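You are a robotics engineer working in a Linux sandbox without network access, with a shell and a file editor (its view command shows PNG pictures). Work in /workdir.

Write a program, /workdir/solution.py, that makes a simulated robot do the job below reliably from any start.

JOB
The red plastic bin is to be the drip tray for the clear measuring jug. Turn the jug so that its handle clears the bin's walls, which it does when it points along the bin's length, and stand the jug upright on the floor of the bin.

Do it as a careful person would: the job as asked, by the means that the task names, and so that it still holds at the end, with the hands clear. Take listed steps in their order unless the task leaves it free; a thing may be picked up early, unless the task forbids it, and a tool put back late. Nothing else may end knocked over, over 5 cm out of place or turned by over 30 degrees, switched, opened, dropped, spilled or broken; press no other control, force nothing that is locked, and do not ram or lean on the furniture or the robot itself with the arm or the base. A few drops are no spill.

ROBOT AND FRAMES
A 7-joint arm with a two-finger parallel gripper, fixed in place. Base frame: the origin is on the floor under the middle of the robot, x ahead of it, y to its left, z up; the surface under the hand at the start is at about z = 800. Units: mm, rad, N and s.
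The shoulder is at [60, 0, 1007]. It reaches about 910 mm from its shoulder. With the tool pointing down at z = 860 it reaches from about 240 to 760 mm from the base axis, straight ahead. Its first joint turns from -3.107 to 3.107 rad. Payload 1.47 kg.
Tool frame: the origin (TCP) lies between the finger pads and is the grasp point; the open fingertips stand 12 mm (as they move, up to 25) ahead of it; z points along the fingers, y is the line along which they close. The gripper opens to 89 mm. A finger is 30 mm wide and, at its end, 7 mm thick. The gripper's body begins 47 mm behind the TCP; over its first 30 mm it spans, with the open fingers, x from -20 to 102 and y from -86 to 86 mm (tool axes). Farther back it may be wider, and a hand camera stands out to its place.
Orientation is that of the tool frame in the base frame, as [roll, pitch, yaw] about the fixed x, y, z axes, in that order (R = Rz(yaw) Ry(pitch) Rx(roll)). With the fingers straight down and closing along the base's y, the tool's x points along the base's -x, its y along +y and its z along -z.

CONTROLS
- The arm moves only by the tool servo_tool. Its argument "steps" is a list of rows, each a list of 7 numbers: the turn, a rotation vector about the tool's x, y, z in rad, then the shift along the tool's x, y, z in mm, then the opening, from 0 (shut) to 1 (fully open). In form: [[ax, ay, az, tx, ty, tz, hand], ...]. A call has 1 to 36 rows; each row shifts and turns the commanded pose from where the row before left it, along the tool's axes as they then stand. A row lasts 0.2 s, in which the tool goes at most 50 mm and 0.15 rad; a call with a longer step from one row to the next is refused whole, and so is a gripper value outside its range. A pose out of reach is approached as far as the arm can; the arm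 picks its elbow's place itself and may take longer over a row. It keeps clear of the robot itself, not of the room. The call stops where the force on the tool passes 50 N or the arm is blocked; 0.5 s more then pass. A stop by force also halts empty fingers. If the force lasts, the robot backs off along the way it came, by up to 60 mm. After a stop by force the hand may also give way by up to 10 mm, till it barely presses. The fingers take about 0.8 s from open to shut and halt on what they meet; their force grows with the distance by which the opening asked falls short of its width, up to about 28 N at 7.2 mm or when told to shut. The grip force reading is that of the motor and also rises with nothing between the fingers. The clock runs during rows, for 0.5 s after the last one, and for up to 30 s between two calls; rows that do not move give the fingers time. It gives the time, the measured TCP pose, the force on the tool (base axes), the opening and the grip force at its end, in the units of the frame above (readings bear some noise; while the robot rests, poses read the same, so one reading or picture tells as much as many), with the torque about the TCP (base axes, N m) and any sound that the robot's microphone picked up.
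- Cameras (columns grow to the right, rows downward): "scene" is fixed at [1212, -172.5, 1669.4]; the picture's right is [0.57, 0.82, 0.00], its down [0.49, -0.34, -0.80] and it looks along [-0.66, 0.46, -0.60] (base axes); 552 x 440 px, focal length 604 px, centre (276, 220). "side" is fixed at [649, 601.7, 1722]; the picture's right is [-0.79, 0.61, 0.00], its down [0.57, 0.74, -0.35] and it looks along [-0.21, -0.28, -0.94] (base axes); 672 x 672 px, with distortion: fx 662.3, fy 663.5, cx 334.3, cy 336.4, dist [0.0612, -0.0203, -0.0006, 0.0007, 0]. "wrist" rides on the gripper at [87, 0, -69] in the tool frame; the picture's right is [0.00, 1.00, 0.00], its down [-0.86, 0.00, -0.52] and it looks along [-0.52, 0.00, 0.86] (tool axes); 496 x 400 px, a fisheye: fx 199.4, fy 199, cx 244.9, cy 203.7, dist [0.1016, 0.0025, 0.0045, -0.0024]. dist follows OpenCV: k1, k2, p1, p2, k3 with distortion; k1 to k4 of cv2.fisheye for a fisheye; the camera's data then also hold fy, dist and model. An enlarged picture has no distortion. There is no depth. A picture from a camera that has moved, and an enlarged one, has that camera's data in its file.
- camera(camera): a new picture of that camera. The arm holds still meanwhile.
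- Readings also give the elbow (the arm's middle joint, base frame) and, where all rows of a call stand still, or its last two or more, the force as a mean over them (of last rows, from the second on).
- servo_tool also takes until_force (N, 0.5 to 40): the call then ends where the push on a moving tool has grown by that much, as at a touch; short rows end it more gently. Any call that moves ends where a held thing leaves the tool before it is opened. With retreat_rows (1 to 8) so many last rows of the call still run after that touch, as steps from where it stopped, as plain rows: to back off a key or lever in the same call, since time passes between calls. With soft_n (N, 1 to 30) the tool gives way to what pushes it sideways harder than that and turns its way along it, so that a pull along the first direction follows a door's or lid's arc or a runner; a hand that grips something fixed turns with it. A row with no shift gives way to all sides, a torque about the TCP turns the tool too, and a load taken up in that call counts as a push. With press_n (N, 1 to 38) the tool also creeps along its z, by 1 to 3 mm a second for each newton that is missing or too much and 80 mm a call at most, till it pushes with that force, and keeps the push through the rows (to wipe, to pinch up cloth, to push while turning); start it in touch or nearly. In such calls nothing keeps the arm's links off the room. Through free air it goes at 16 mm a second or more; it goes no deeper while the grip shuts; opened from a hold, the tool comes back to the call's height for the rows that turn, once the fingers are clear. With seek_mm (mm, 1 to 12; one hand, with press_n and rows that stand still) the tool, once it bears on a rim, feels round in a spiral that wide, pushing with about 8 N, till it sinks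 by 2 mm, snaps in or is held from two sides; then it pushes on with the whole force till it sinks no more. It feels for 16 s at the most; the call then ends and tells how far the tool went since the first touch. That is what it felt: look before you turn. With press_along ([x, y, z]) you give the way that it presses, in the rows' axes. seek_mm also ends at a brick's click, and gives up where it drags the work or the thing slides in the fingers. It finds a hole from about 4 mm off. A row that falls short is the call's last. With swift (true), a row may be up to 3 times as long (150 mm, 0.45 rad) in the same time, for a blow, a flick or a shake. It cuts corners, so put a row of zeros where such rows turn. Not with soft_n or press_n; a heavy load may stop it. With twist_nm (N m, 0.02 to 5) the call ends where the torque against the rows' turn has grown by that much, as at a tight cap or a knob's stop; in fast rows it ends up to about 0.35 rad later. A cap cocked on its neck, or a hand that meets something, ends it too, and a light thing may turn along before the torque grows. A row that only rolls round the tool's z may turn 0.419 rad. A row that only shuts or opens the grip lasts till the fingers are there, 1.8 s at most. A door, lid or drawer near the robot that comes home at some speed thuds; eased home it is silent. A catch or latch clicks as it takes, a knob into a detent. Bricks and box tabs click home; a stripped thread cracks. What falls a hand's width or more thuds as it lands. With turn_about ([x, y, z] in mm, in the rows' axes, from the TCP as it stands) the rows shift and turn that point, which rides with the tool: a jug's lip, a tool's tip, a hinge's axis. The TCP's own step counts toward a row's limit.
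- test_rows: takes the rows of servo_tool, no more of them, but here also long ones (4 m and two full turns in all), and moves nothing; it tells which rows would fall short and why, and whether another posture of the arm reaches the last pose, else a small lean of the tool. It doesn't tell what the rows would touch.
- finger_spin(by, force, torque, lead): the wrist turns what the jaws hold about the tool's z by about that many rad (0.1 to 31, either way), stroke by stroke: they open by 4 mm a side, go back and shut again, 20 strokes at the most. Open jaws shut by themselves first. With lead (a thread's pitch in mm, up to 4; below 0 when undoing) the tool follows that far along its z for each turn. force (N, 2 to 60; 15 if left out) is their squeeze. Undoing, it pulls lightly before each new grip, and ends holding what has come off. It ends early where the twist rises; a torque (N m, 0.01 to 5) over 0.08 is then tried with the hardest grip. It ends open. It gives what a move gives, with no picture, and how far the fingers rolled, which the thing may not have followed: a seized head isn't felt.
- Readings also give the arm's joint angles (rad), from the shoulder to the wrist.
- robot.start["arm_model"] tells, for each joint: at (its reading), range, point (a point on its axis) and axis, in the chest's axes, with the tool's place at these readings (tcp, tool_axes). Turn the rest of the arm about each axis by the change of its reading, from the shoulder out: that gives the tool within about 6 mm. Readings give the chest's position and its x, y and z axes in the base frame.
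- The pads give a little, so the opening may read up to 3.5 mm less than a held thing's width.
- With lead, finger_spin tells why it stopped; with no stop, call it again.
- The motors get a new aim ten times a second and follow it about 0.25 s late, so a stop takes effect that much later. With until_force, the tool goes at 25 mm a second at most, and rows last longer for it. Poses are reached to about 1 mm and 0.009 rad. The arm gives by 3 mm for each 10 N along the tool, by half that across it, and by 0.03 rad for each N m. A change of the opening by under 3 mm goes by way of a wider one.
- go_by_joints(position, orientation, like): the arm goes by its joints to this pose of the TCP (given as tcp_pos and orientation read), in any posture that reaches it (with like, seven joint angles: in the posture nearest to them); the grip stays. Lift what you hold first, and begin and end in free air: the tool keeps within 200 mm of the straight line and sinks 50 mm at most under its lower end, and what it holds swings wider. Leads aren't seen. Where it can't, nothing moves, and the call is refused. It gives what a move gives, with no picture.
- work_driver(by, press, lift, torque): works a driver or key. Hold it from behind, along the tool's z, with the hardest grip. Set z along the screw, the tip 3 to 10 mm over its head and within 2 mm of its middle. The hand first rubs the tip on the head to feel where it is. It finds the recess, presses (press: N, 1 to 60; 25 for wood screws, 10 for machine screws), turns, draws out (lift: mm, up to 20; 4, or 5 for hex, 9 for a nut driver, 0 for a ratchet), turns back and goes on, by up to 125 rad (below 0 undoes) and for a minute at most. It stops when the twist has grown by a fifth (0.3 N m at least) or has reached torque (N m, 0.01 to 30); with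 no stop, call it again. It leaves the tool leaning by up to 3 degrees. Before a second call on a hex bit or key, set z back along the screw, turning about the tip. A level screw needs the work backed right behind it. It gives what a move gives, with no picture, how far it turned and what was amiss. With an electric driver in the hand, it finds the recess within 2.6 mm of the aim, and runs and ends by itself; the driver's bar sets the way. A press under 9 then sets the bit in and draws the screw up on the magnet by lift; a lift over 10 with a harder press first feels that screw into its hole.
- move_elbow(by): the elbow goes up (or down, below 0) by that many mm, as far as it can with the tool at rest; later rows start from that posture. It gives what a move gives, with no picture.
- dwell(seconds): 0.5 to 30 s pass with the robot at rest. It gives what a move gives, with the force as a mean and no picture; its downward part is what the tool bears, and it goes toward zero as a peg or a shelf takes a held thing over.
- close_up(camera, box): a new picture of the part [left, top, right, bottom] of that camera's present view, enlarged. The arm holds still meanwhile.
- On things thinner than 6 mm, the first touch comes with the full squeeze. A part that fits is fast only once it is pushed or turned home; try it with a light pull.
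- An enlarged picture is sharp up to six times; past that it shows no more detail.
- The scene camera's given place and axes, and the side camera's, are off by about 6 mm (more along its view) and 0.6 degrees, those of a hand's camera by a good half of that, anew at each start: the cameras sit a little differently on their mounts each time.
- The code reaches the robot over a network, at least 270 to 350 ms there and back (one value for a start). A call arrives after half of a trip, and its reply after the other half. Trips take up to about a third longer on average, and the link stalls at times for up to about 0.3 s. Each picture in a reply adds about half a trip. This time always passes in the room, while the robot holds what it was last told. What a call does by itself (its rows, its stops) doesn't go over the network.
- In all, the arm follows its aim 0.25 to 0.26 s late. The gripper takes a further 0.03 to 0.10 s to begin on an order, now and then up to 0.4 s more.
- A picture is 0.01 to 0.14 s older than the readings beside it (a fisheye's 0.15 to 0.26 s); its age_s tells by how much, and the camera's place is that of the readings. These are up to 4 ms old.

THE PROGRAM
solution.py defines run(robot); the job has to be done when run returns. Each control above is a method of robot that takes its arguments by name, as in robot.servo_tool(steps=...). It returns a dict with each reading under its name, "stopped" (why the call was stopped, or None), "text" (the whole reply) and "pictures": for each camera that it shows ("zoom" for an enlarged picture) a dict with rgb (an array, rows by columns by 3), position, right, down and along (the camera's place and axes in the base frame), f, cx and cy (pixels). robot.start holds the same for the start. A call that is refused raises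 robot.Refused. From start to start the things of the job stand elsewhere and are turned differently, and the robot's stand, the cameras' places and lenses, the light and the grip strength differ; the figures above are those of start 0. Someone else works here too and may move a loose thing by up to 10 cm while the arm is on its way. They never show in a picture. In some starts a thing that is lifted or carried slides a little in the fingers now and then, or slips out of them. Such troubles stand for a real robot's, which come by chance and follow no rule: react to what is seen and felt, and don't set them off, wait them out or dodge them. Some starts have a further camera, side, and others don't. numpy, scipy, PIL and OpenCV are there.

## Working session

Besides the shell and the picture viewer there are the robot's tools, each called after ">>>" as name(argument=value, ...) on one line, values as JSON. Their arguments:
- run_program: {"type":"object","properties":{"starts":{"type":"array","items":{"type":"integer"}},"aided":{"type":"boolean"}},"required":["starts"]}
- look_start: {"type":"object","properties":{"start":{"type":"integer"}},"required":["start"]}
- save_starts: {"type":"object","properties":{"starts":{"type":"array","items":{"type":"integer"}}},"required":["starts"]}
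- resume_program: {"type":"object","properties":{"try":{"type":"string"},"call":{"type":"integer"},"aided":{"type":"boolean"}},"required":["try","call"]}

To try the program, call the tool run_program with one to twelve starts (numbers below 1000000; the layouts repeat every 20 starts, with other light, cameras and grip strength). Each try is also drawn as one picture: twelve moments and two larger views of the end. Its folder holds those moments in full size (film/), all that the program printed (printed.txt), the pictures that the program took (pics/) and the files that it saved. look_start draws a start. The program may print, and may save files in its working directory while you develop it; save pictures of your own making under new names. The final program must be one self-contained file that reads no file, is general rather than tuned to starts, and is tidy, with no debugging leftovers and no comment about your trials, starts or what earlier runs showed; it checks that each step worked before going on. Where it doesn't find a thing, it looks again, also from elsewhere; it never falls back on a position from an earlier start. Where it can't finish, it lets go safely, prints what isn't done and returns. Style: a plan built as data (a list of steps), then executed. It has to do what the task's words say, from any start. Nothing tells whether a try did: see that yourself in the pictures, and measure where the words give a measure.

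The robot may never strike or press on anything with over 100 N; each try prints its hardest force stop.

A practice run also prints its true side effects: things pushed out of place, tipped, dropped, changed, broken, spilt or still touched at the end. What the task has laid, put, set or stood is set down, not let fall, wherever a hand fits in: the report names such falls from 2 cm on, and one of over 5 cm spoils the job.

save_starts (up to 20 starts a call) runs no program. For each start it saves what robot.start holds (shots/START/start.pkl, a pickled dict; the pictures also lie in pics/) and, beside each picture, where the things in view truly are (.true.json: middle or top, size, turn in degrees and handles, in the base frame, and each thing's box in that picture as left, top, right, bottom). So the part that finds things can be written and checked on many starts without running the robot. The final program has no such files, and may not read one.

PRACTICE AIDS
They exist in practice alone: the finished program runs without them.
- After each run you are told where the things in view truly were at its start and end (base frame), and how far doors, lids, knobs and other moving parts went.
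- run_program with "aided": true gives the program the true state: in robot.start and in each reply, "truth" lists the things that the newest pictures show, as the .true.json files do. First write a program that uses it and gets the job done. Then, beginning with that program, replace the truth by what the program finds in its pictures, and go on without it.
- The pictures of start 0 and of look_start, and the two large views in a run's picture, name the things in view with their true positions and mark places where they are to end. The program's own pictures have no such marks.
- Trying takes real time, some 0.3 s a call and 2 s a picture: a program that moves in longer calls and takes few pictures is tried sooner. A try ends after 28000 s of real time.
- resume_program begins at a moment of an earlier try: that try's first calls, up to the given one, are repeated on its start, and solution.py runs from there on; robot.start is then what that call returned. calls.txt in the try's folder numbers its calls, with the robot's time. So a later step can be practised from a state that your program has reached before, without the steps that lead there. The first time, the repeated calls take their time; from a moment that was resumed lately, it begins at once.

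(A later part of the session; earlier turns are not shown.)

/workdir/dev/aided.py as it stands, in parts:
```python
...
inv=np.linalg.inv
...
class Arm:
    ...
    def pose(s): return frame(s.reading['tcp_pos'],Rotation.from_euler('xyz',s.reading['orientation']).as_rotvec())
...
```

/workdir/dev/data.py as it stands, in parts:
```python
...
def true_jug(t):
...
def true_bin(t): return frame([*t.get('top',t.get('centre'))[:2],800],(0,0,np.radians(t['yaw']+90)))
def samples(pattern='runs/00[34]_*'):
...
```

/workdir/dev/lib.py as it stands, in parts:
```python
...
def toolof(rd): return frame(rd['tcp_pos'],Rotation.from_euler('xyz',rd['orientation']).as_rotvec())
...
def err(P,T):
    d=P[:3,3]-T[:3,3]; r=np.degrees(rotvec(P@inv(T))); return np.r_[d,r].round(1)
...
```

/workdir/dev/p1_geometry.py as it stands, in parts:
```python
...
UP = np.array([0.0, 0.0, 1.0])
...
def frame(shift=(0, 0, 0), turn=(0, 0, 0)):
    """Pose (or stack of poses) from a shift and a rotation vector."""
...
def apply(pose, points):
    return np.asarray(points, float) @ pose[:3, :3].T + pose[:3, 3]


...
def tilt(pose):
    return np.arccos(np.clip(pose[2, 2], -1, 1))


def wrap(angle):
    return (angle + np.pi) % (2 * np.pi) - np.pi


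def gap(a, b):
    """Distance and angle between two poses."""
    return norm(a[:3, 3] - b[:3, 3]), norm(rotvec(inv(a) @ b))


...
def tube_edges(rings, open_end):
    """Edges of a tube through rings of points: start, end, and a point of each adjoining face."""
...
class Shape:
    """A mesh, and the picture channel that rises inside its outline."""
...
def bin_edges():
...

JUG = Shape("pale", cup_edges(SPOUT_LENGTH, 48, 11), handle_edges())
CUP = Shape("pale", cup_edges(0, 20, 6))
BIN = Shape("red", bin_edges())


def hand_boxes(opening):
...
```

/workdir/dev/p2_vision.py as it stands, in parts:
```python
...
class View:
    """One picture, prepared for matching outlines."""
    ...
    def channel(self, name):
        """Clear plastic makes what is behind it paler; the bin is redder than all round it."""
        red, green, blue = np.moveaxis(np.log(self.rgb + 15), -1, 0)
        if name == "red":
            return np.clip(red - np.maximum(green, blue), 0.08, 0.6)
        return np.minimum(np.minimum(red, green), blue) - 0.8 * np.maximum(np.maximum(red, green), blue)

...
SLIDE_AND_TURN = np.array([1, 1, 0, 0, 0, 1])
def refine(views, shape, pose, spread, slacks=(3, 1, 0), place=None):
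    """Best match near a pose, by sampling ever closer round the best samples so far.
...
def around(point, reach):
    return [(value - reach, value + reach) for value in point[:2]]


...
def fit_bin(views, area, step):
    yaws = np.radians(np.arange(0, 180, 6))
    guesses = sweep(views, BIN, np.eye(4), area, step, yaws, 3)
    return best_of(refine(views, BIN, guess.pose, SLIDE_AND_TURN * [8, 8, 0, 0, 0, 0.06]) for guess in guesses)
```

View /tmp/a.png

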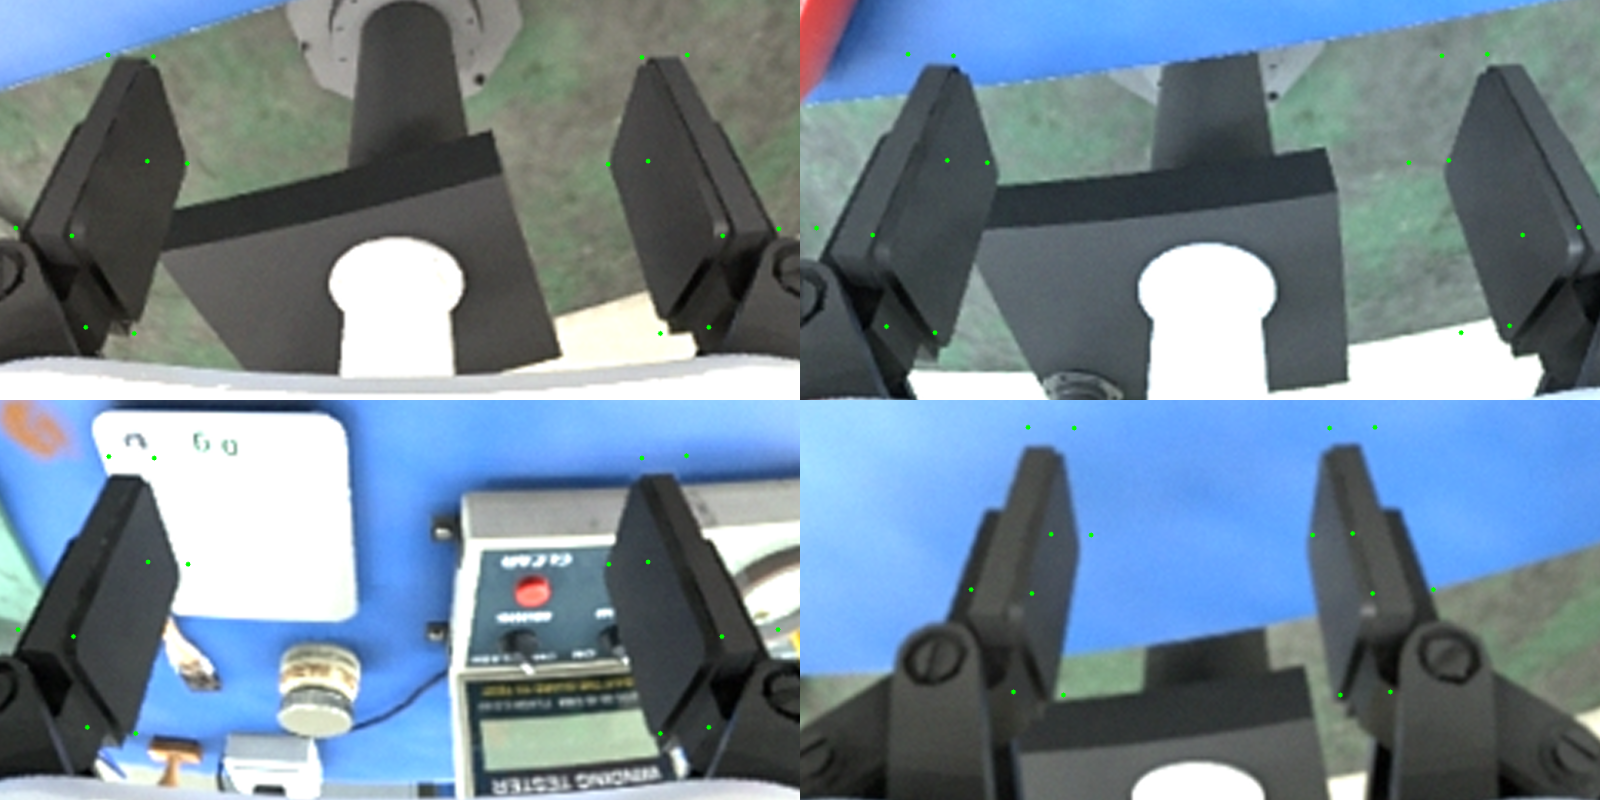

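```bash
cd /workdir; python3 - <<'EOF'
s=open('dev/p1_geometry.py').read()
s=s.replace('''JUG = Shape(''','''def pad_edges(side):
    """The end of a fully open finger, in the tool frame."""
    corners = np.array([(15, 44.5), (15, 51), (-15, 51), (-15, 44.5), (15, 44.5)]) * [1, side]
    ring = np.concatenate([np.linspace(a, b, 4, endpoint=False) for a, b in zip(corners, corners[1:])])
    return tube_edges(np.array([np.c_[ring, np.full(len(ring), z)] for z in np.linspace(12, -24, 10)]), False)


JUG = Shape(''',1).replace('''BIN = Shape("red", bin_edges())
''','''BIN = Shape("red", bin_edges())
PADS = Shape("dark", pad_edges(1), pad_edges(-1))
''')
open('dev/p1_geometry.py','w').write(s)
s=open('dev/p2_vision.py').read()
s=s.replace('''        if name == "red":''','''        if name == "dark":
            return -np.maximum(np.maximum(red, green), blue)
        if name == "red":''')
open('dev/p2_vision.py','w').write(s)
EOF
cat > /tmp/t.py <<'EOF'
exec(open('/workdir/dev/lib.py').read())
S=[s for s in samples() if s['cam']=='wrist']; E0=[];E1=[];E2=[]
def intool(s):
    T=inv(toolof(s['reading'])); p=dict(s['pic']); p['position']=apply(T,p['position'])
    for k in ('right','down','along'): p[k]=T[:3,:3]@p[k]
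    return View(p)
for run in sorted({s['run'] for s in S}):
    if run=='003_start3': continue
    R=[s for s in S if s['run']==run]; a=R[0]; b=R[1]
    ms=[refine(vs,PADS,np.eye(4),[4,4,4,0,0,0],slacks=(6,3,1,0)) for vs in ([intool(a)],[intool(b)],[intool(a),intool(b)])]
    o=[]
    for off in (np.zeros(3),ms[0].pose[:3,3],ms[2].pose[:3,3]):
        T=toolof(b['reading']); p=dict(b['pic']); p['position']=p['position']-T[:3,:3]@off
        v=View(p,T,89); J=true_jug(b['jug']); m=refine([v],JUG,J,[5,5,3,0,0,.03]); o.append(T[:3,:3].T@(m.pose-J)[:3,3])
    E0.append(o[0]);E1.append(o[1]);E2.append(o[2])
    print(run,*[f'{m.pose[:3,3].round(1)} {m.score:.2f}' for m in ms],'|',o[0].round(1),o[2].round(1))
for E in (E0,E1,E2): print(np.mean(E,0),np.std(E,0))
EOF
python3 /tmp/t.py
```

```text
003_start0 [ 5.4  3.2 -4.1] 0.55 [ 4.4  3.1 -3.8] 0.59 [ 5.   3.1 -4.1] 0.56 | [ 2.7  2.5 -2.7] [-2.2 -0.6  1.1]
003_start1 [ 3.4 -4.4  2.1] 0.42 [ 2.7 -4.5  1.9] 0.50 [ 3.  -4.5  2. ] 0.46 | [ 0.9 -4.1  2.7] [-2.1  0.3  0.6]
003_start2 [ 7.7 -1.2 -8.3] 0.50 [ 8.5 -1.4 -8. ] 0.57 [ 7.9 -1.2 -8.2] 0.52 | [ 6.6 -1.7 -6.9] [-1.4 -0.5  1.3]
003_start4 [-0.5  0.  -1.8] 0.51 [ 0.8  1.2 -1.7] 0.49 [ 0.   0.8 -1.6] 0.43 | [-0.5  1.6  0.2] [-0.5  0.8  1.9]
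003_start5 [ 3.4 -3.4  0.5] 0.48 [ 3.2 -2.   0.2] 0.45 [ 3.4 -3.   0.5] 0.41 | [ 1.3 -1.5  5.7] [-2.   1.4  5. ]
004_start10 [ 2.9  0.8 -0.1] 0.48 [ 2.6  1.  -0.1] 0.50 [ 2.7  0.8 -0.2] 0.48 | [1.8 0.1 0.7] [-0.8 -0.7  0.7]
004_start11 [ 1.7 -1.1  1. ] 0.42 [-0.2 -0.2  0.3] 0.49 [ 0.5 -0.7  0.7] 0.39 | [-0.5  0.1  2.1] [-0.9  0.7  1.1]
004_start12 [ 3.9  3.9 -6.6] 0.57 [ 3.7  5.  -6. ] 0.48 [ 3.9  4.2 -6.5] 0.49 | [ 1.7  5.7 -5.2] [-2.2  1.7  1.3]
004_start13 [-1.  -1.1 -6. ] 0.56 [-1.2 -1.5 -5.6] 0.50 [-1.2 -1.3 -5.8] 0.52 | [-2.1 -2.5 -4. ] [-0.9 -1.2  1.9]
004_start14 [ 3.9  0.2 -1.9] 0.53 [ 3.3  1.4 -2.7] 0.51 [ 3.3  0.8 -2.1] 0.46 | [ 1.9  1.8 -1. ] [-1.5  1.   1.1]
004_start15 [ 3.   1.  -0.7] 0.62 [ 2.4 -0.2 -0.2] 0.52 [ 2.6  0.7 -0.2] 0.53 | [ 1.7 -0.   0.9] [-1.  -0.7  1.1]
004_start16 [ 4.9 -0.4 -2.8] 0.53 [ 3.8  0.5 -1.7] 0.54 [ 4.3  0.1 -2.5] 0.50 | [ 2.2 -0.  -1. ] [-2.1 -0.   1.5]
004_start3 [-0.2 -3.7 -3.2] 0.39 [-1.1 -3.8 -2.5] 0.49 [-0.8 -3.8 -3.2] 0.43 | [-2.4 -5.2 -1.5] [-1.6 -1.5  1.7]
004_start6 [ 0.8 -0.5 -0.9] 0.53 [ 0.1  0.1 -0.1] 0.50 [ 0.7 -0.3 -0.6] 0.50 | [-0.4 -0.3  0.6] [-1.1  0.   1.2]
004_start7 [-1.2 -1.3 -2.2] 0.48 [-2.4 -2.  -2.4] 0.49 [-1.6 -1.5 -2.1] 0.47 | [-2.6 -2.5 -0.5] [-0.9 -1.   1.4]
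004_start8 [ 6.6  0.8 -3.6] 0.59 [ 7.4 -0.3 -3.9] 0.54 [ 6.7  0.4 -4.1] 0.51 | [ 7.  -0.3 -3. ] [ 0.3 -0.8  1.1]
004_start9 [-1.5  1.6 -4.3] 0.48 [-0.7  2.1 -4.8] 0.48 [-1.3  1.9 -4.5] 0.45 | [-2.4  2.4 -3.2] [-1.   0.5  1.3]
[ 0.99 -0.24 -0.94] [2.72 2.56 2.99]
[-1.55  0.08  1.58] [0.86 1.18 0.98]
[-1.3  -0.04  1.5 ] [0.66 0.92 0.95]
```

```bash
cd /workdir; python3 - <<'EOF'
s=open('dev/p1_geometry.py').read()
s=s.replace("[(15, 44.5), (15, 51), (-15, 51), (-15, 44.5), (15, 44.5)]","[(15, 45), (15, 52), (-15, 52), (-15, 45), (15, 45)]")
open('dev/p1_geometry.py','w').write(s)
s=open('dev/p2_vision.py').read()
s+='''def fit_held_jug(view, tool, grasp):
    """The jug can slide down between the pads, turn about its own axis and swing about the pinch."""
    def place(changes):
        swing = frame(turn=changes[:, 3:] * [1, 1, 0])
        return tool @ swing @ inv(grasp) @ frame(changes[:, :3], changes[:, 3:] * UP)

    return refine([view], JUG, None, [1, 1, 6, 0.015, 0.04, 0.05], (6, 3, 1, 0), place)


def mount_error(picture, tool):
    """How far (tool axes) the hand camera sits from its given place, judged by the open fingers it shows."""
    local = {key: tool[:3, :3].T @ picture[key] for key in ("right", "down", "along")}
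    view = View({**picture, **local, "position": apply(inv(tool), picture["position"])})
    match = refine([view], PADS, np.eye(4), [4, 4, 4, 0, 0, 0], (6, 3, 1, 0))
    return -match.pose[:3, 3] if match.score > 0.3 else np.zeros(3)


'''
open('dev/p2_vision.py','w').write(s)
s=open('dev/lib.py').read()
s+='''
_ME={}
def calview(s,S):
    if s['cam']!='wrist': return View(s['pic'])
    if s['run'] not in _ME:
        a=[x for x in S if x['run']==s['run'] and x['cam']=='wrist'][0]; _ME[s['run']]=mount_error(a['pic'],toolof(a['reading']))
    T=toolof(s['reading']); return View({**s['pic'],'position':s['pic']['position']+T[:3,:3]@_ME[s['run']]},T,s['reading']['gripper_width'])
'''
open('dev/lib.py','w').write(s)
EOF
cat > /tmp/t.py <<'EOF'
exec(open('/workdir/dev/lib.py').read())
S=[s for s in samples() if s['cam']=='wrist' and s['run']!='003_start3']; R={}
rng=np.random.default_rng(1)
for s in S:
    v=calview(s,S); T=toolof(s['reading']); J=true_jug(s['jug']); B=true_bin(s['bin']); tag=s['tag']
    if tag in('look','hover','at') and s['jug']['tilt']<5:
        m=refine([v],JUG,J,SLIDE_AND_TURN*[3,3,0,0,0,.04]); R.setdefault(tag,[]).append(np.r_[m.score,T[:3,:3].T@(m.pose-J)[:3,3],err(m.pose,J)[5]])
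        a=rng.random()*6.28; K=frame((25*np.cos(a),25*np.sin(a),0))@J
        m=refine([v],JUG,K,SLIDE_AND_TURN*[3,3,0,0,0,.04]); R.setdefault(tag+' 25mm off',[]).append(np.r_[m.score,gap(m.pose,K)[0]])
        G=inv(J)@T
    if tag in('lifted','over','half') and s['reading']['gripper_width']>3 and s['reading']['gripper_width']<12:
        m=fit_held_jug(v,T,G); R.setdefault(tag,[]).append(np.r_[m.score,err(m.pose,J)[[0,1,2,5]],np.degrees(tilt(m.pose))-s['jug']['tilt']])
        R.setdefault(tag+' nominal',[]).append(np.r_[err(T@inv(G),J)[[0,1,2,5]]])
    if tag in('over','half','end'):
        m=fit_bin([v],around(B[:3,3]+[20,-10,0],120),8); e=err(m.pose,B); R.setdefault(tag+' bin',[]).append(np.r_[m.score,e[:2],np.degrees(wrap(2*np.radians(e[5]))/2)])
for k,x in R.items(): x=np.array(x); print(k,len(x),'min',x.min(0),'max',x.max(0),'mean',x.mean(0))
EOF
python3 /tmp/t.py
```

```text
look 20 min [ 0.53 -1.57 -2.17 -0.32 -0.7 ] max [0.61 1.41 1.97 0.29 0.8 ] mean [ 0.58 -0.34 -0.04 -0.07  0.07]
look 25mm off 20 min [0.05 3.86] max [ 0.61 25.96] mean [ 0.27 16.37]
hover 20 min [ 0.4  -1.33 -3.1  -0.5  -1.2 ] max [0.56 2.08 2.04 0.41 1.  ] mean [ 0.48  0.03  0.15 -0.04 -0.12]
hover 25mm off 20 min [0.03 2.42] max [ 0.44 25.37] mean [ 0.17 13.94]
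at 18 min [ 0.32 -1.42 -2.37 -0.5  -9.6 ] max [0.44 1.95 2.58 0.49 1.1 ] mean [ 0.37  0.18  0.37 -0.01 -1.11]
at 25mm off 18 min [0.03 3.29] max [ 0.37 25.71] mean [ 0.16 13.54]
lifted 16 min [ 0.21 -1.7  -2.9  -5.6  -3.9  -1.17] max [0.39 2.   3.   0.   2.3  1.31] mean [ 0.31 -0.14 -0.09 -2.09 -0.31  0.  ]
lifted nominal 16 min [-4.1 -2.1 -1.1 -3.4] max [1.5 4.2 3.5 3.5] mean [-1.12  0.63  0.22 -0.38]
over 15 min [ 0.21 -2.5  -5.2  -3.5  -4.9  -1.02] max [0.4  1.6  3.7  1.2  3.   1.17] mean [ 0.3   0.2   0.15 -1.17  0.45  0.16]
over nominal 15 min [-2.7 -2.3 -1.4 -3.9] max [2.8 3.7 4.7 4.3] mean [-0.37 -0.61  0.53 -0.11]
over bin 17 min [  0.23  -3.2   -3.2  -80.  ] max [ 0.63  1.5  36.6   0.8 ] mean [ 0.57 -0.58  1.49 -4.72]
half 15 min [ 0.24 -2.2  -4.9  -3.8  -1.4  -1.01] max [0.39 1.6  3.2  1.2  3.   1.37] mean [ 0.31  0.01  0.08 -1.44  0.48  0.25]
half nominal 15 min [-3.  -4.1 -2.  -4. ] max [2.7 3.5 3.8 4.1] mean [-0.69 -1.01 -0.01 -0.17]
half bin 15 min [ 0.43 -3.5  -3.4  -1.5 ] max [0.62 2.   2.7  0.7 ] mean [ 0.53 -0.44 -0.86 -0.05]
end bin 15 min [ 0.44 -3.5  -3.4  -0.8 ] max [0.72 2.5  0.6  0.8 ] mean [ 0.61 -0.65 -0.79  0.03]
```

```bash
cd /workdir; ls -la . dev runs; cat dev/p1_geometry.py
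```

```text
.:
total 36
drwxr-xr-x  7 agent agent 4096 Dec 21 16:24 .
drwxr-xr-x 22 root  root  4096 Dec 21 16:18 ..
drwxr-xr-x  2 agent agent 4096 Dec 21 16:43 dev
drwxr-xr-x  2 agent agent 4096 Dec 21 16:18 pics
drwxr-xr-x 21 agent agent 4096 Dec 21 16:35 runs
drwxr-xr-x 22 agent agent 4096 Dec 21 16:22 shots
-rw-r--r--  1 agent agent 6374 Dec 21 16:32 solution.py
drwxr-xr-x  3 agent agent 4096 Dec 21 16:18 start0

dev:
total 52
drwxr-xr-x 2 agent agent  4096 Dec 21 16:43 .
drwxr-xr-x 7 agent agent  4096 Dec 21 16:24 ..
-rw-r--r-- 1 agent agent  6374 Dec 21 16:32 aided.py
-rw-r--r-- 1 agent agent  1530 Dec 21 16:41 data.py
-rw-r--r-- 1 agent agent  1148 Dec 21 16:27 geo.py
-rw-r--r-- 1 agent agent  1754 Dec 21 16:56 lib.py
-rw-r--r-- 1 agent agent  7206 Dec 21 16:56 p1_geometry.py
-rw-r--r-- 1 agent agent 10251 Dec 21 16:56 p2_vision.py
-rw-r--r-- 1 agent agent  1060 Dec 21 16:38 show.py

runs:
total 84
drwxr-xr-x 21 agent agent 4096 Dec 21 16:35 .
drwxr-xr-x  7 agent agent 4096 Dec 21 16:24 ..
drwxr-xr-x  4 agent agent 4096 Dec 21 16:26 002_start0
drwxr-xr-x  4 agent agent 4096 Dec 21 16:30 003_start0
drwxr-xr-x  4 agent agent 4096 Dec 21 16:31 003_start1
drwxr-xr-x  4 agent agent 4096 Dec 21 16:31 003_start2
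drwxr-xr-x  4 agent agent 4096 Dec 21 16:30 003_start3
drwxr-xr-x  4 agent agent 4096 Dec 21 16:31 003_start4
drwxr-xr-x  4 agent agent 4096 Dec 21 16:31 003_start5
drwxr-xr-x  4 agent agent 4096 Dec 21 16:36 004_start10
drwxr-xr-x  4 agent agent 4096 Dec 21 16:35 004_start11
drwxr-xr-x  4 agent agent 4096 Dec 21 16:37 004_start12
drwxr-xr-x  4 agent agent 4096 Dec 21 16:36 004_start13
drwxr-xr-x  4 agent agent 4096 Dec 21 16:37 004_start14
drwxr-xr-x  4 agent agent 4096 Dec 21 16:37 004_start15
drwxr-xr-x  4 agent agent 4096 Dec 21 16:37 004_start16
drwxr-xr-x  4 agent agent 4096 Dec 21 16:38 004_start3
drwxr-xr-x  4 agent agent 4096 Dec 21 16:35 004_start6
drwxr-xr-x  4 agent agent 4096 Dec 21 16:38 004_start7
drwxr-xr-x  4 agent agent 4096 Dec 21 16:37 004_start8
drwxr-xr-x  4 agent agent 4096 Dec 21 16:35 004_start9
"""Stand the clear measuring jug in the red bin, its handle along the bin's length.

Both things are found by matching the outlines of their known shapes to the
pictures.  The jug is wider than the gripper, so it is pinched by its wall at
the rim.  Lengths are in mm, angles in rad, and poses are 4 x 4 matrices.
"""
import itertools
from collections import namedtuple

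import cv2
import numpy as np
from numpy.linalg import inv, norm
from scipy import ndimage
from scipy.spatial.transform import Rotation

BENCH = 800.0
WORK_AREA = ((250.0, 830.0), (-480.0, 780.0))

# The jug's frame: origin in the middle of its foot, z up its axis, x toward the handle.
JUG_HEIGHT, JUG_FOOT_RADIUS, JUG_TAPER, SPOUT_LENGTH = 145.0, 50.0, 0.062, 12.5
HANDLE_REACH, HANDLE_TOP, HANDLE_END, HANDLE_WIDTH, HANDLE_THICKNESS = 96.0, 133.0, 31.0, 21.0, 11.0

# The bin's frame: origin under its middle, x along its length.
BIN_LENGTH, BIN_WIDTH, BIN_HEIGHT, BIN_DRAFT, BIN_CORNER, BIN_FLOOR = 220.0, 150.0, 90.0, 6.0, 10.0, 3.5

UP = np.array([0.0, 0.0, 1.0])


# ---------------------------------------------------------------- poses

def frame(shift=(0, 0, 0), turn=(0, 0, 0)):
    """Pose (or stack of poses) from a shift and a rotation vector."""
    shift, turn = np.broadcast_arrays(np.asarray(shift, float), np.asarray(turn, float))
    pose = np.zeros(shift.shape[:-1] + (4, 4))
    pose[..., :3, :3] = Rotation.from_rotvec(turn.copy()).as_matrix()
    pose[..., :3, 3] = shift
    pose[..., 3, 3] = 1
    return pose


def level(x, y, yaw, z=BENCH):
    """Upright pose (or stack of poses) at a place."""
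    x, y, yaw, z = np.broadcast_arrays(x, y, yaw, z)
    return frame(np.stack([x, y, z], -1), yaw[..., None] * UP)


def raised(pose, height):
    return frame(height * UP) @ pose


def apply(pose, points):
    return np.asarray(points, float) @ pose[:3, :3].T + pose[:3, 3]


def rotvec(pose):
    return Rotation.from_matrix(pose[..., :3, :3]).as_rotvec()


def heading(vector):
    return np.arctan2(vector[1], vector[0])


def tilt(pose):
    return np.arccos(np.clip(pose[2, 2], -1, 1))


def wrap(angle):
    return (angle + np.pi) % (2 * np.pi) - np.pi


def gap(a, b):
    """Distance and angle between two poses."""
    return norm(a[:3, 3] - b[:3, 3]), norm(rotvec(inv(a) @ b))


def grid(*axes):
    return [values.ravel() for values in np.meshgrid(*axes, indexing="ij")]


# ---------------------------------------------------------------- shapes

def tube_edges(rings, open_end):
    """Edges of a tube through rings of points: start, end, and a point of each adjoining face."""
    beside = np.roll(rings, -1, 1)
    first = np.broadcast_to(rings[0].mean(0), rings[:1].shape)
    last = rings[-2:-1] if open_end else np.broadcast_to(rings[-1].mean(0), rings[:1].shape)
    around = [rings, beside, np.concatenate([first, rings[:-1]]), np.concatenate([rings[1:], last])]
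    along = [rings[:-1], rings[1:], beside[:-1], np.roll(rings, 1, 1)[:-1]]
    return np.concatenate([np.stack(edges, -2).reshape(-1, 4, 3) for edges in (around, along)])


class Shape:
    """A mesh, and the picture channel that rises inside its outline."""

    def __init__(self, channel, *parts):
        self.channel = channel
        edges = np.concatenate(parts)
        self.middle = edges[:, :2].mean(1)
        self.step = edges[:, 1] - edges[:, 0]
        self.normals = [np.cross(self.step, edges[:, face] - edges[:, 0]) for face in (2, 3)]
        self.points = np.unique(edges[:, 0].round(2), axis=0)
        self.centre = (self.points.min(0) + self.points.max(0)) / 2

    def outline(self, eyes):
        """Edges on the outline from each eye: eye index, middle, and step with the inside on its right."""
        first, second = (eyes @ n.T > (n * self.middle).sum(1) for n in self.normals)
        eye, edge = np.nonzero(first == second)
        return eye, self.middle[edge], self.step[edge] * np.where(first[eye, edge], -1, 1)[:, None]


def wall_radius(height):
    return JUG_FOOT_RADIUS + JUG_TAPER * height


def cup_edges(spout, sides, storeys):
    height = np.r_[0, np.linspace(4, JUG_HEIGHT, storeys)][:, None]
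    angle = np.linspace(-np.pi, np.pi, sides, endpoint=False)
    lip = np.clip((height - 100) / 45, 0, 1) ** 1.5 * np.exp(-((np.pi - abs(angle)) / 0.3) ** 2)
    radius = wall_radius(height) - 2.5 * (height == 0) + (height == JUG_HEIGHT) + spout * lip
    rings = np.stack(np.broadcast_arrays(radius * np.cos(angle), radius * np.sin(angle), height), -1)
    return tube_edges(rings, open_end=True)


def handle_edges():
    bend = 16.0
    spine = [(x, HANDLE_TOP, 0.0) for x in np.linspace(59, HANDLE_REACH - bend, 5)]
    spine += [(HANDLE_REACH - bend + bend * np.sin(a), HANDLE_TOP - bend + bend * np.cos(a), a)
              for a in (np.pi / 6, np.pi / 3)]
    spine += [(HANDLE_REACH, z, np.pi / 2) for z in np.linspace(HANDLE_TOP - bend, HANDLE_END, 11)]
    angle = np.arange(8) * np.pi / 4 + np.pi / 8
    across, out = HANDLE_WIDTH * 0.54 * np.cos(angle), HANDLE_THICKNESS * 0.54 * np.sin(angle)
    rings = [np.c_[x + out * np.sin(a), across, z + out * np.cos(a)] for x, z, a in spine]
    return tube_edges(np.array(rings), open_end=False)


def bin_edges():
    rings = []
    for height in np.linspace(0, BIN_HEIGHT, 5):
        inset = BIN_CORNER + BIN_DRAFT * (1 - height / BIN_HEIGHT)
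        corners = np.array([(1, 1), (-1, 1), (-1, -1), (1, -1)]) * [BIN_LENGTH / 2 - inset, BIN_WIDTH / 2 - inset]
        ring = []
        for i, corner in enumerate(corners):
            arc = [corner + BIN_CORNER * np.array([np.cos(a), np.sin(a)])
                   for a in np.pi / 2 * (i + np.array([0, 0.5, 1]))]
            ring += arc[:2] + list(np.linspace(arc[2], arc[2] + corners[(i + 1) % 4] - corner, 10, endpoint=False))
        rings.append(np.c_[ring, np.full(len(ring), height)])
    return tube_edges(np.array(rings), open_end=False)


def pad_edges(side):
    """The end of a fully open finger, in the tool frame."""
    corners = np.array([(15, 45), (15, 52), (-15, 52), (-15, 45), (15, 45)]) * [1, side]
    ring = np.concatenate([np.linspace(a, b, 4, endpoint=False) for a, b in zip(corners, corners[1:])])
    return tube_edges(np.array([np.c_[ring, np.full(len(ring), z)] for z in np.linspace(12, -24, 10)]), False)


JUG = Shape("pale", cup_edges(SPOUT_LENGTH, 48, 11), handle_edges())
CUP = Shape("pale", cup_edges(0, 20, 6))
BIN = Shape("red", bin_edges())
PADS = Shape("dark", pad_edges(1), pad_edges(-1))


def hand_boxes(opening):
    """Boxes (two opposite corners, tool frame) that make up the hand at an opening in mm."""
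    half, tip = opening / 2, 25 - 13 * (opening / 89) ** 2
    boxes = [((-22, -56, -47), (30, 56, -170)), ((-55, -35, -95), (40, 35, -300)), ((0, -25, -50), (105, 25, -100))]
    for side in (1, -1):
        boxes.append(((-15, side * half, tip), (15, side * (half + 9), tip - 38)))
        boxes.append(((-15, side * (half + 2), tip - 38), (15, side * (half + 24), tip - 55)))
        boxes.append(((-18, side * half, tip - 55), (18, side * max(half + 42, 60), -90)))
    return boxes


def box_points(box, spacing):
    return np.stack(grid(*(np.linspace(a, b, int(abs(b - a) // spacing) + 2) for a, b in zip(*box))), -1)
```

```bash
cd /workdir; cat dev/p2_vision.py; cat dev/lib.py
```

```text
# ---------------------------------------------------------------- seeing

Match = namedtuple("Match", "pose score")


class View:
    """One picture, prepared for matching outlines."""

    DIRECTIONS = 24

    def __init__(self, picture, tool=None, opening=0.0):
        self.picture = picture
        self.eye = np.asarray(picture["position"], float)
        self.axes = np.array([picture["right"], picture["down"], picture["along"]], float)
        self.rgb = cv2.GaussianBlur(picture["rgb"].astype(np.float32), (0, 0), 1.0)
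        self.height, self.width = self.rgb.shape[:2]
        self.clear = np.ones((self.height, self.width), np.uint8)
        if picture.get("model") == "fisheye":
            self.mask_corners()
        if tool is not None:
            self.mask_hand(tool, opening)
        self.maps = {}

    def mask_corners(self):
        """Leave out the black corners round a fisheye's image circle."""
        dark, _ = ndimage.label(self.rgb.max(2) < 9)
        corners = dark[[0, 0, -1, -1], [0, -1, 0, -1]]
        self.clear[ndimage.binary_dilation(np.isin(dark, corners[corners > 0]), iterations=5)] = 0

    def mask_hand(self, tool, opening):
        for box in hand_boxes(opening)[3:]:
            hull = cv2.convexHull(self.project(apply(tool, box_points(box, 10))).astype(np.int32))
            cv2.fillConvexPoly(self.clear, hull, 0)
            cv2.polylines(self.clear, [hull], True, 0, 14)
        self.clear[int(self.project(apply(tool, (30, 0, -47)))[1]):] = 0

    def project(self, points):
        """Pixels (column, row) of points in the base frame."""
        x, y, z = np.moveaxis((points - self.eye) @ self.axes.T, -1, 0)
        picture, k = self.picture, self.picture.get("dist")
        if picture.get("model") == "fisheye":
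            radius = np.hypot(x, y) + 1e-9
            angle = np.minimum(np.arctan2(radius, z), 1.6)
            scale = angle * np.polyval([*k[3::-1], 1], angle * angle) / radius
            a, b = x * scale, y * scale
        else:
            depth = np.maximum(z, 1)
            a, b = x / depth, y / depth
            if k is not None:
                r2 = np.minimum(a * a + b * b, 1.5)
                scale = np.polyval([k[4], k[1], k[0], 1], r2)
                a, b = (a * scale + 2 * k[2] * a * b + k[3] * (r2 + 2 * a * a),
                        b * scale + 2 * k[3] * a * b + k[2] * (r2 + 2 * b * b))
        return np.stack([picture["cx"] + picture["f"] * a,
                         picture["cy"] + picture.get("fy", picture["f"]) * b], -1)

    def pixels(self, spots):
        """Row and column indices of projected spots, and whether the picture shows them."""
        column, row = np.floor(spots).astype(int).T
        inside = (column >= 0) & (column < self.width) & (row >= 0) & (row < self.height)
        row, column = row * inside, column * inside
        return row, column, inside & (self.clear[row, column] > 0)

    def channel(self, name):
        """Clear plastic makes what is behind it paler; the bin is redder than all round it."""
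        red, green, blue = np.moveaxis(np.log(self.rgb + 15), -1, 0)
        if name == "dark":
            return -np.maximum(np.maximum(red, green), blue)
        if name == "red":
            return np.clip(red - np.maximum(green, blue), 0.08, 0.6)
        return np.minimum(np.minimum(red, green), blue) - 0.8 * np.maximum(np.maximum(red, green), blue)

    def edges(self, name, slack):
        """For each direction, how well an edge within slack pixels rises that way, less the clutter there."""
        if (name, slack) not in self.maps:
            down, right = np.gradient(self.channel(name))
            size = np.hypot(down, right) + 1e-6
            peak = cv2.dilate(size, np.ones((3, 3), np.uint8))
            strength = (size * size / (peak * peak + 0.015 ** 2)) * self.clear
            disc = cv2.getStructuringElement(cv2.MORPH_ELLIPSE, (2 * slack + 1,) * 2)
            layers = []
            for angle in np.arange(self.DIRECTIONS, dtype=np.float32) * np.float32(2 * np.pi / self.DIRECTIONS):
                facing = np.maximum(right * np.cos(angle) + down * np.sin(angle), 0) / size
                layer = cv2.dilate(strength * cv2.pow(facing, 12), disc)
                layers.append(cv2.GaussianBlur(layer, (0, 0), 0.6 + slack / 3))
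            layers = np.array(layers)
            self.maps[name, slack] = (layers - cv2.blur(layers.mean(0), (15, 15))).astype(np.float16)
        return self.maps[name, slack]

    def score(self, shape, poses, slack=0):
        """For each pose, the share of the shape's outline that the picture's edges bear out."""
        batch = 4000
        if len(poses) > batch:
            return np.concatenate([self.score(shape, poses[i:i + batch], slack) for i in range(0, len(poses), batch)])
        turns, places = poses[:, :3, :3], poses[:, :3, 3]
        index, middle, step = shape.outline(np.einsum("nji,nj->ni", turns, self.eye - places))
        middle = np.einsum("nij,nj->ni", turns[index], middle) + places[index]
        step = np.einsum("nij,nj->ni", turns[index], step)
        spots = self.project(middle)
        along = self.project(middle + 0.1 * step) - spots
        sight = middle - self.eye
        length = np.sqrt(np.maximum((step * step).sum(1) - (step * sight).sum(1) ** 2 / (sight * sight).sum(1), 0))
        direction = np.rint(np.arctan2(along[:, 0], -along[:, 1]) * self.DIRECTIONS / (2 * np.pi)).astype(int)
        row, column, shown = self.pixels(spots)
        support = self.edges(shape.channel, slack)[direction % self.DIRECTIONS, row, column] * shown
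        total = np.bincount(index, length * np.where(shown, 1, 0.5), len(poses))
        return np.bincount(index, length * support, len(poses)) / total


SLIDE_AND_TURN = np.array([1, 1, 0, 0, 0, 1])


def refine(views, shape, pose, spread, slacks=(3, 1, 0), place=None):
    """Best match near a pose, by sampling ever closer round the best samples so far.

    spread holds the doubt in the six numbers that place turns into poses; by default these are
    shifts along and turns about the base's axes, through the shape's middle.
    """
    if place is None:
        middle = frame(apply(pose, shape.centre))

        def place(changes):
            return middle @ frame(changes[:, :3], changes[:, 3:]) @ inv(middle) @ pose

    random = np.random.default_rng(0)
    spread = np.asarray(spread, float)
    count = 35 * np.count_nonzero(spread)
    mean, sigma = np.zeros(6), spread
    for slack in slacks:
        for _ in range(3):
            changes = mean + sigma * random.standard_normal((count, 6))
            changes[0] = mean
            poses = place(changes)
            scores = sum(view.score(shape, poses, slack) for view in views)
            best = changes[np.argsort(-scores)[:count // 8]]
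            mean, sigma = best.mean(0), 0.3 * sigma + 0.9 * best.std(0)
    poses = place(mean[None])
    return Match(poses[0], np.mean([view.score(shape, poses, 1)[0] for view in views]))


def sweep(views, shape, stance, area, step, yaws, count):
    """The best few places and turns on the bench of a shape in a stance.

    Each view may shift its match by a cell or two, since no camera's place is exactly known.
    """
    xs, ys = (np.arange(low, high + step, step) for low, high in area)
    poses = level(*grid(xs, ys, yaws)) @ stance
    size = (len(xs), len(ys), len(yaws))
    scores = [view.score(shape, poses, 3).reshape(size) for view in views]
    loose = 1 if len(views) == 1 else 2 * round(12 / step) + 1
    total = np.mean([0.8 * ndimage.maximum_filter(s, (loose, loose, 1)) + 0.2 * s for s in scores], 0)
    peaks = np.flatnonzero(total == ndimage.maximum_filter(total, (9, 9, 7), mode=("nearest", "nearest", "wrap")))
    return [Match(poses[i], total.flat[i]) for i in peaks[np.argsort(-total.flat[peaks])[:count]]]


def around(point, reach):
    return [(value - reach, value + reach) for value in point[:2]]


def best_of(matches):
    return max(matches, key=lambda match: match.score)


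def resting(lean):
    """The cup leaning by an angle, its middle over the origin and its lowest point at height zero."""
    pose = frame(turn=(0, lean, 0)) @ frame(-CUP.centre)
    return raised(pose, -apply(pose, CUP.points)[:, 2].min())


UPRIGHT, LYING = 0.0, np.pi / 2 - JUG_TAPER


def guess_jug(views, area, lean, count):
    """Rough poses of the jug's round body."""
    step, yaws = (6, np.zeros(1)) if lean == UPRIGHT else (10, np.radians(np.arange(0, 360, 10)))
    return sweep(views, CUP, resting(lean), area, step, yaws, count)


def fit_jug(views, guess):
    """From a rough pose of the body: settle the body, find the handle round it, then settle the whole."""
    upright = tilt(guess) < 1e-3
    doubt = SLIDE_AND_TURN * [5, 5, 0, 0, 0, 0.06] if upright else np.array([5, 5, 5, 0.1, 0.1, 0.06])
    body = refine(views, CUP, guess, doubt, slacks=(3, 1)).pose
    turned = body @ frame(turn=np.radians(np.arange(0, 360, 4))[:, None] * UP)
    pose = turned[np.argmax(sum(view.score(JUG, turned, 3) for view in views))]
    return refine(views, JUG, pose, doubt * [0.5, 0.5, 0.5, 0.5, 0.5, 1])


def fit_bin(views, area, step):
    yaws = np.radians(np.arange(0, 180, 6))
    guesses = sweep(views, BIN, np.eye(4), area, step, yaws, 3)
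    return best_of(refine(views, BIN, guess.pose, SLIDE_AND_TURN * [8, 8, 0, 0, 0, 0.06]) for guess in guesses)


def fit_held_jug(view, tool, grasp):
    """The jug can slide down between the pads, turn about its own axis and swing about the pinch."""
    def place(changes):
        swing = frame(turn=changes[:, 3:] * [1, 1, 0])
        return tool @ swing @ inv(grasp) @ frame(changes[:, :3], changes[:, 3:] * UP)

    return refine([view], JUG, None, [1, 1, 6, 0.015, 0.04, 0.05], (6, 3, 1, 0), place)


def mount_error(picture, tool):
    """How far (tool axes) the hand camera sits from its given place, judged by the open fingers it shows."""
    local = {key: tool[:3, :3].T @ picture[key] for key in ("right", "down", "along")}
    view = View({**picture, **local, "position": apply(inv(tool), picture["position"])})
    match = refine([view], PADS, np.eye(4), [4, 4, 4, 0, 0, 0], (6, 3, 1, 0))
    return -match.pose[:3, 3] if match.score > 0.3 else np.zeros(3)


import sys; sys.path.insert(0,'/workdir/dev')
import glob,time
for _f in sorted(glob.glob('/workdir/dev/p[0-9]_*.py')): exec(compile(open(_f).read(),_f,'exec'))
from data import samples,true_jug,true_bin
def toolof(rd): return frame(rd['tcp_pos'],Rotation.from_euler('xyz',rd['orientation']).as_rotvec())
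def mkview(s):
    return View(s['pic'],toolof(s['reading']),s['reading']['gripper_width']) if s['cam']=='wrist' else View(s['pic'])
def draw(v,items,z=1,mask=True):
    im=cv2.resize(v.picture['rgb'][...,::-1],None,fx=z,fy=z,interpolation=cv2.INTER_CUBIC); im=cv2.convertScaleAbs(im,alpha=1.3)
    if mask:
        m=cv2.resize(v.clear,None,fx=z,fy=z,interpolation=cv2.INTER_NEAREST)==0; im[m]=(im[m]*0.7+[0,40,40]).astype(np.uint8)
    for sh,P,col in items:
        _,mid,st=sh.outline(apply(inv(P),v.eye)[None])
        for q in v.project(apply(P,mid))*z:
            if abs(q).max()<5000: cv2.circle(im,(int(q[0]),int(q[1])),1,col,-1)
    return im
def sheet(ims,n,path='/tmp/a.png',size=None):
    h,w=size or ims[0].shape[:2]; ims=[cv2.resize(i,(w,h),interpolation=cv2.INTER_AREA) for i in ims]
    ims+=[ims[0]*0]*(-len(ims)%n); cv2.imwrite(path,np.vstack([np.hstack(ims[i:i+n]) for i in range(0,len(ims),n)]))
def err(P,T):
    d=P[:3,3]-T[:3,3]; r=np.degrees(rotvec(P@inv(T))); return np.r_[d,r].round(1)
np.set_printoptions(suppress=True,linewidth=170,precision=2)

_ME={}
def calview(s,S):
    if s['cam']!='wrist': return View(s['pic'])
    if s['run'] not in _ME:
        a=[x for x in S if x['run']==s['run'] and x['cam']=='wrist'][0]; _ME[s['run']]=mount_error(a['pic'],toolof(a['reading']))
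    T=toolof(s['reading']); return View({**s['pic'],'position':s['pic']['position']+T[:3,:3]@_ME[s['run']]},T,s['reading']['gripper_width'])
```

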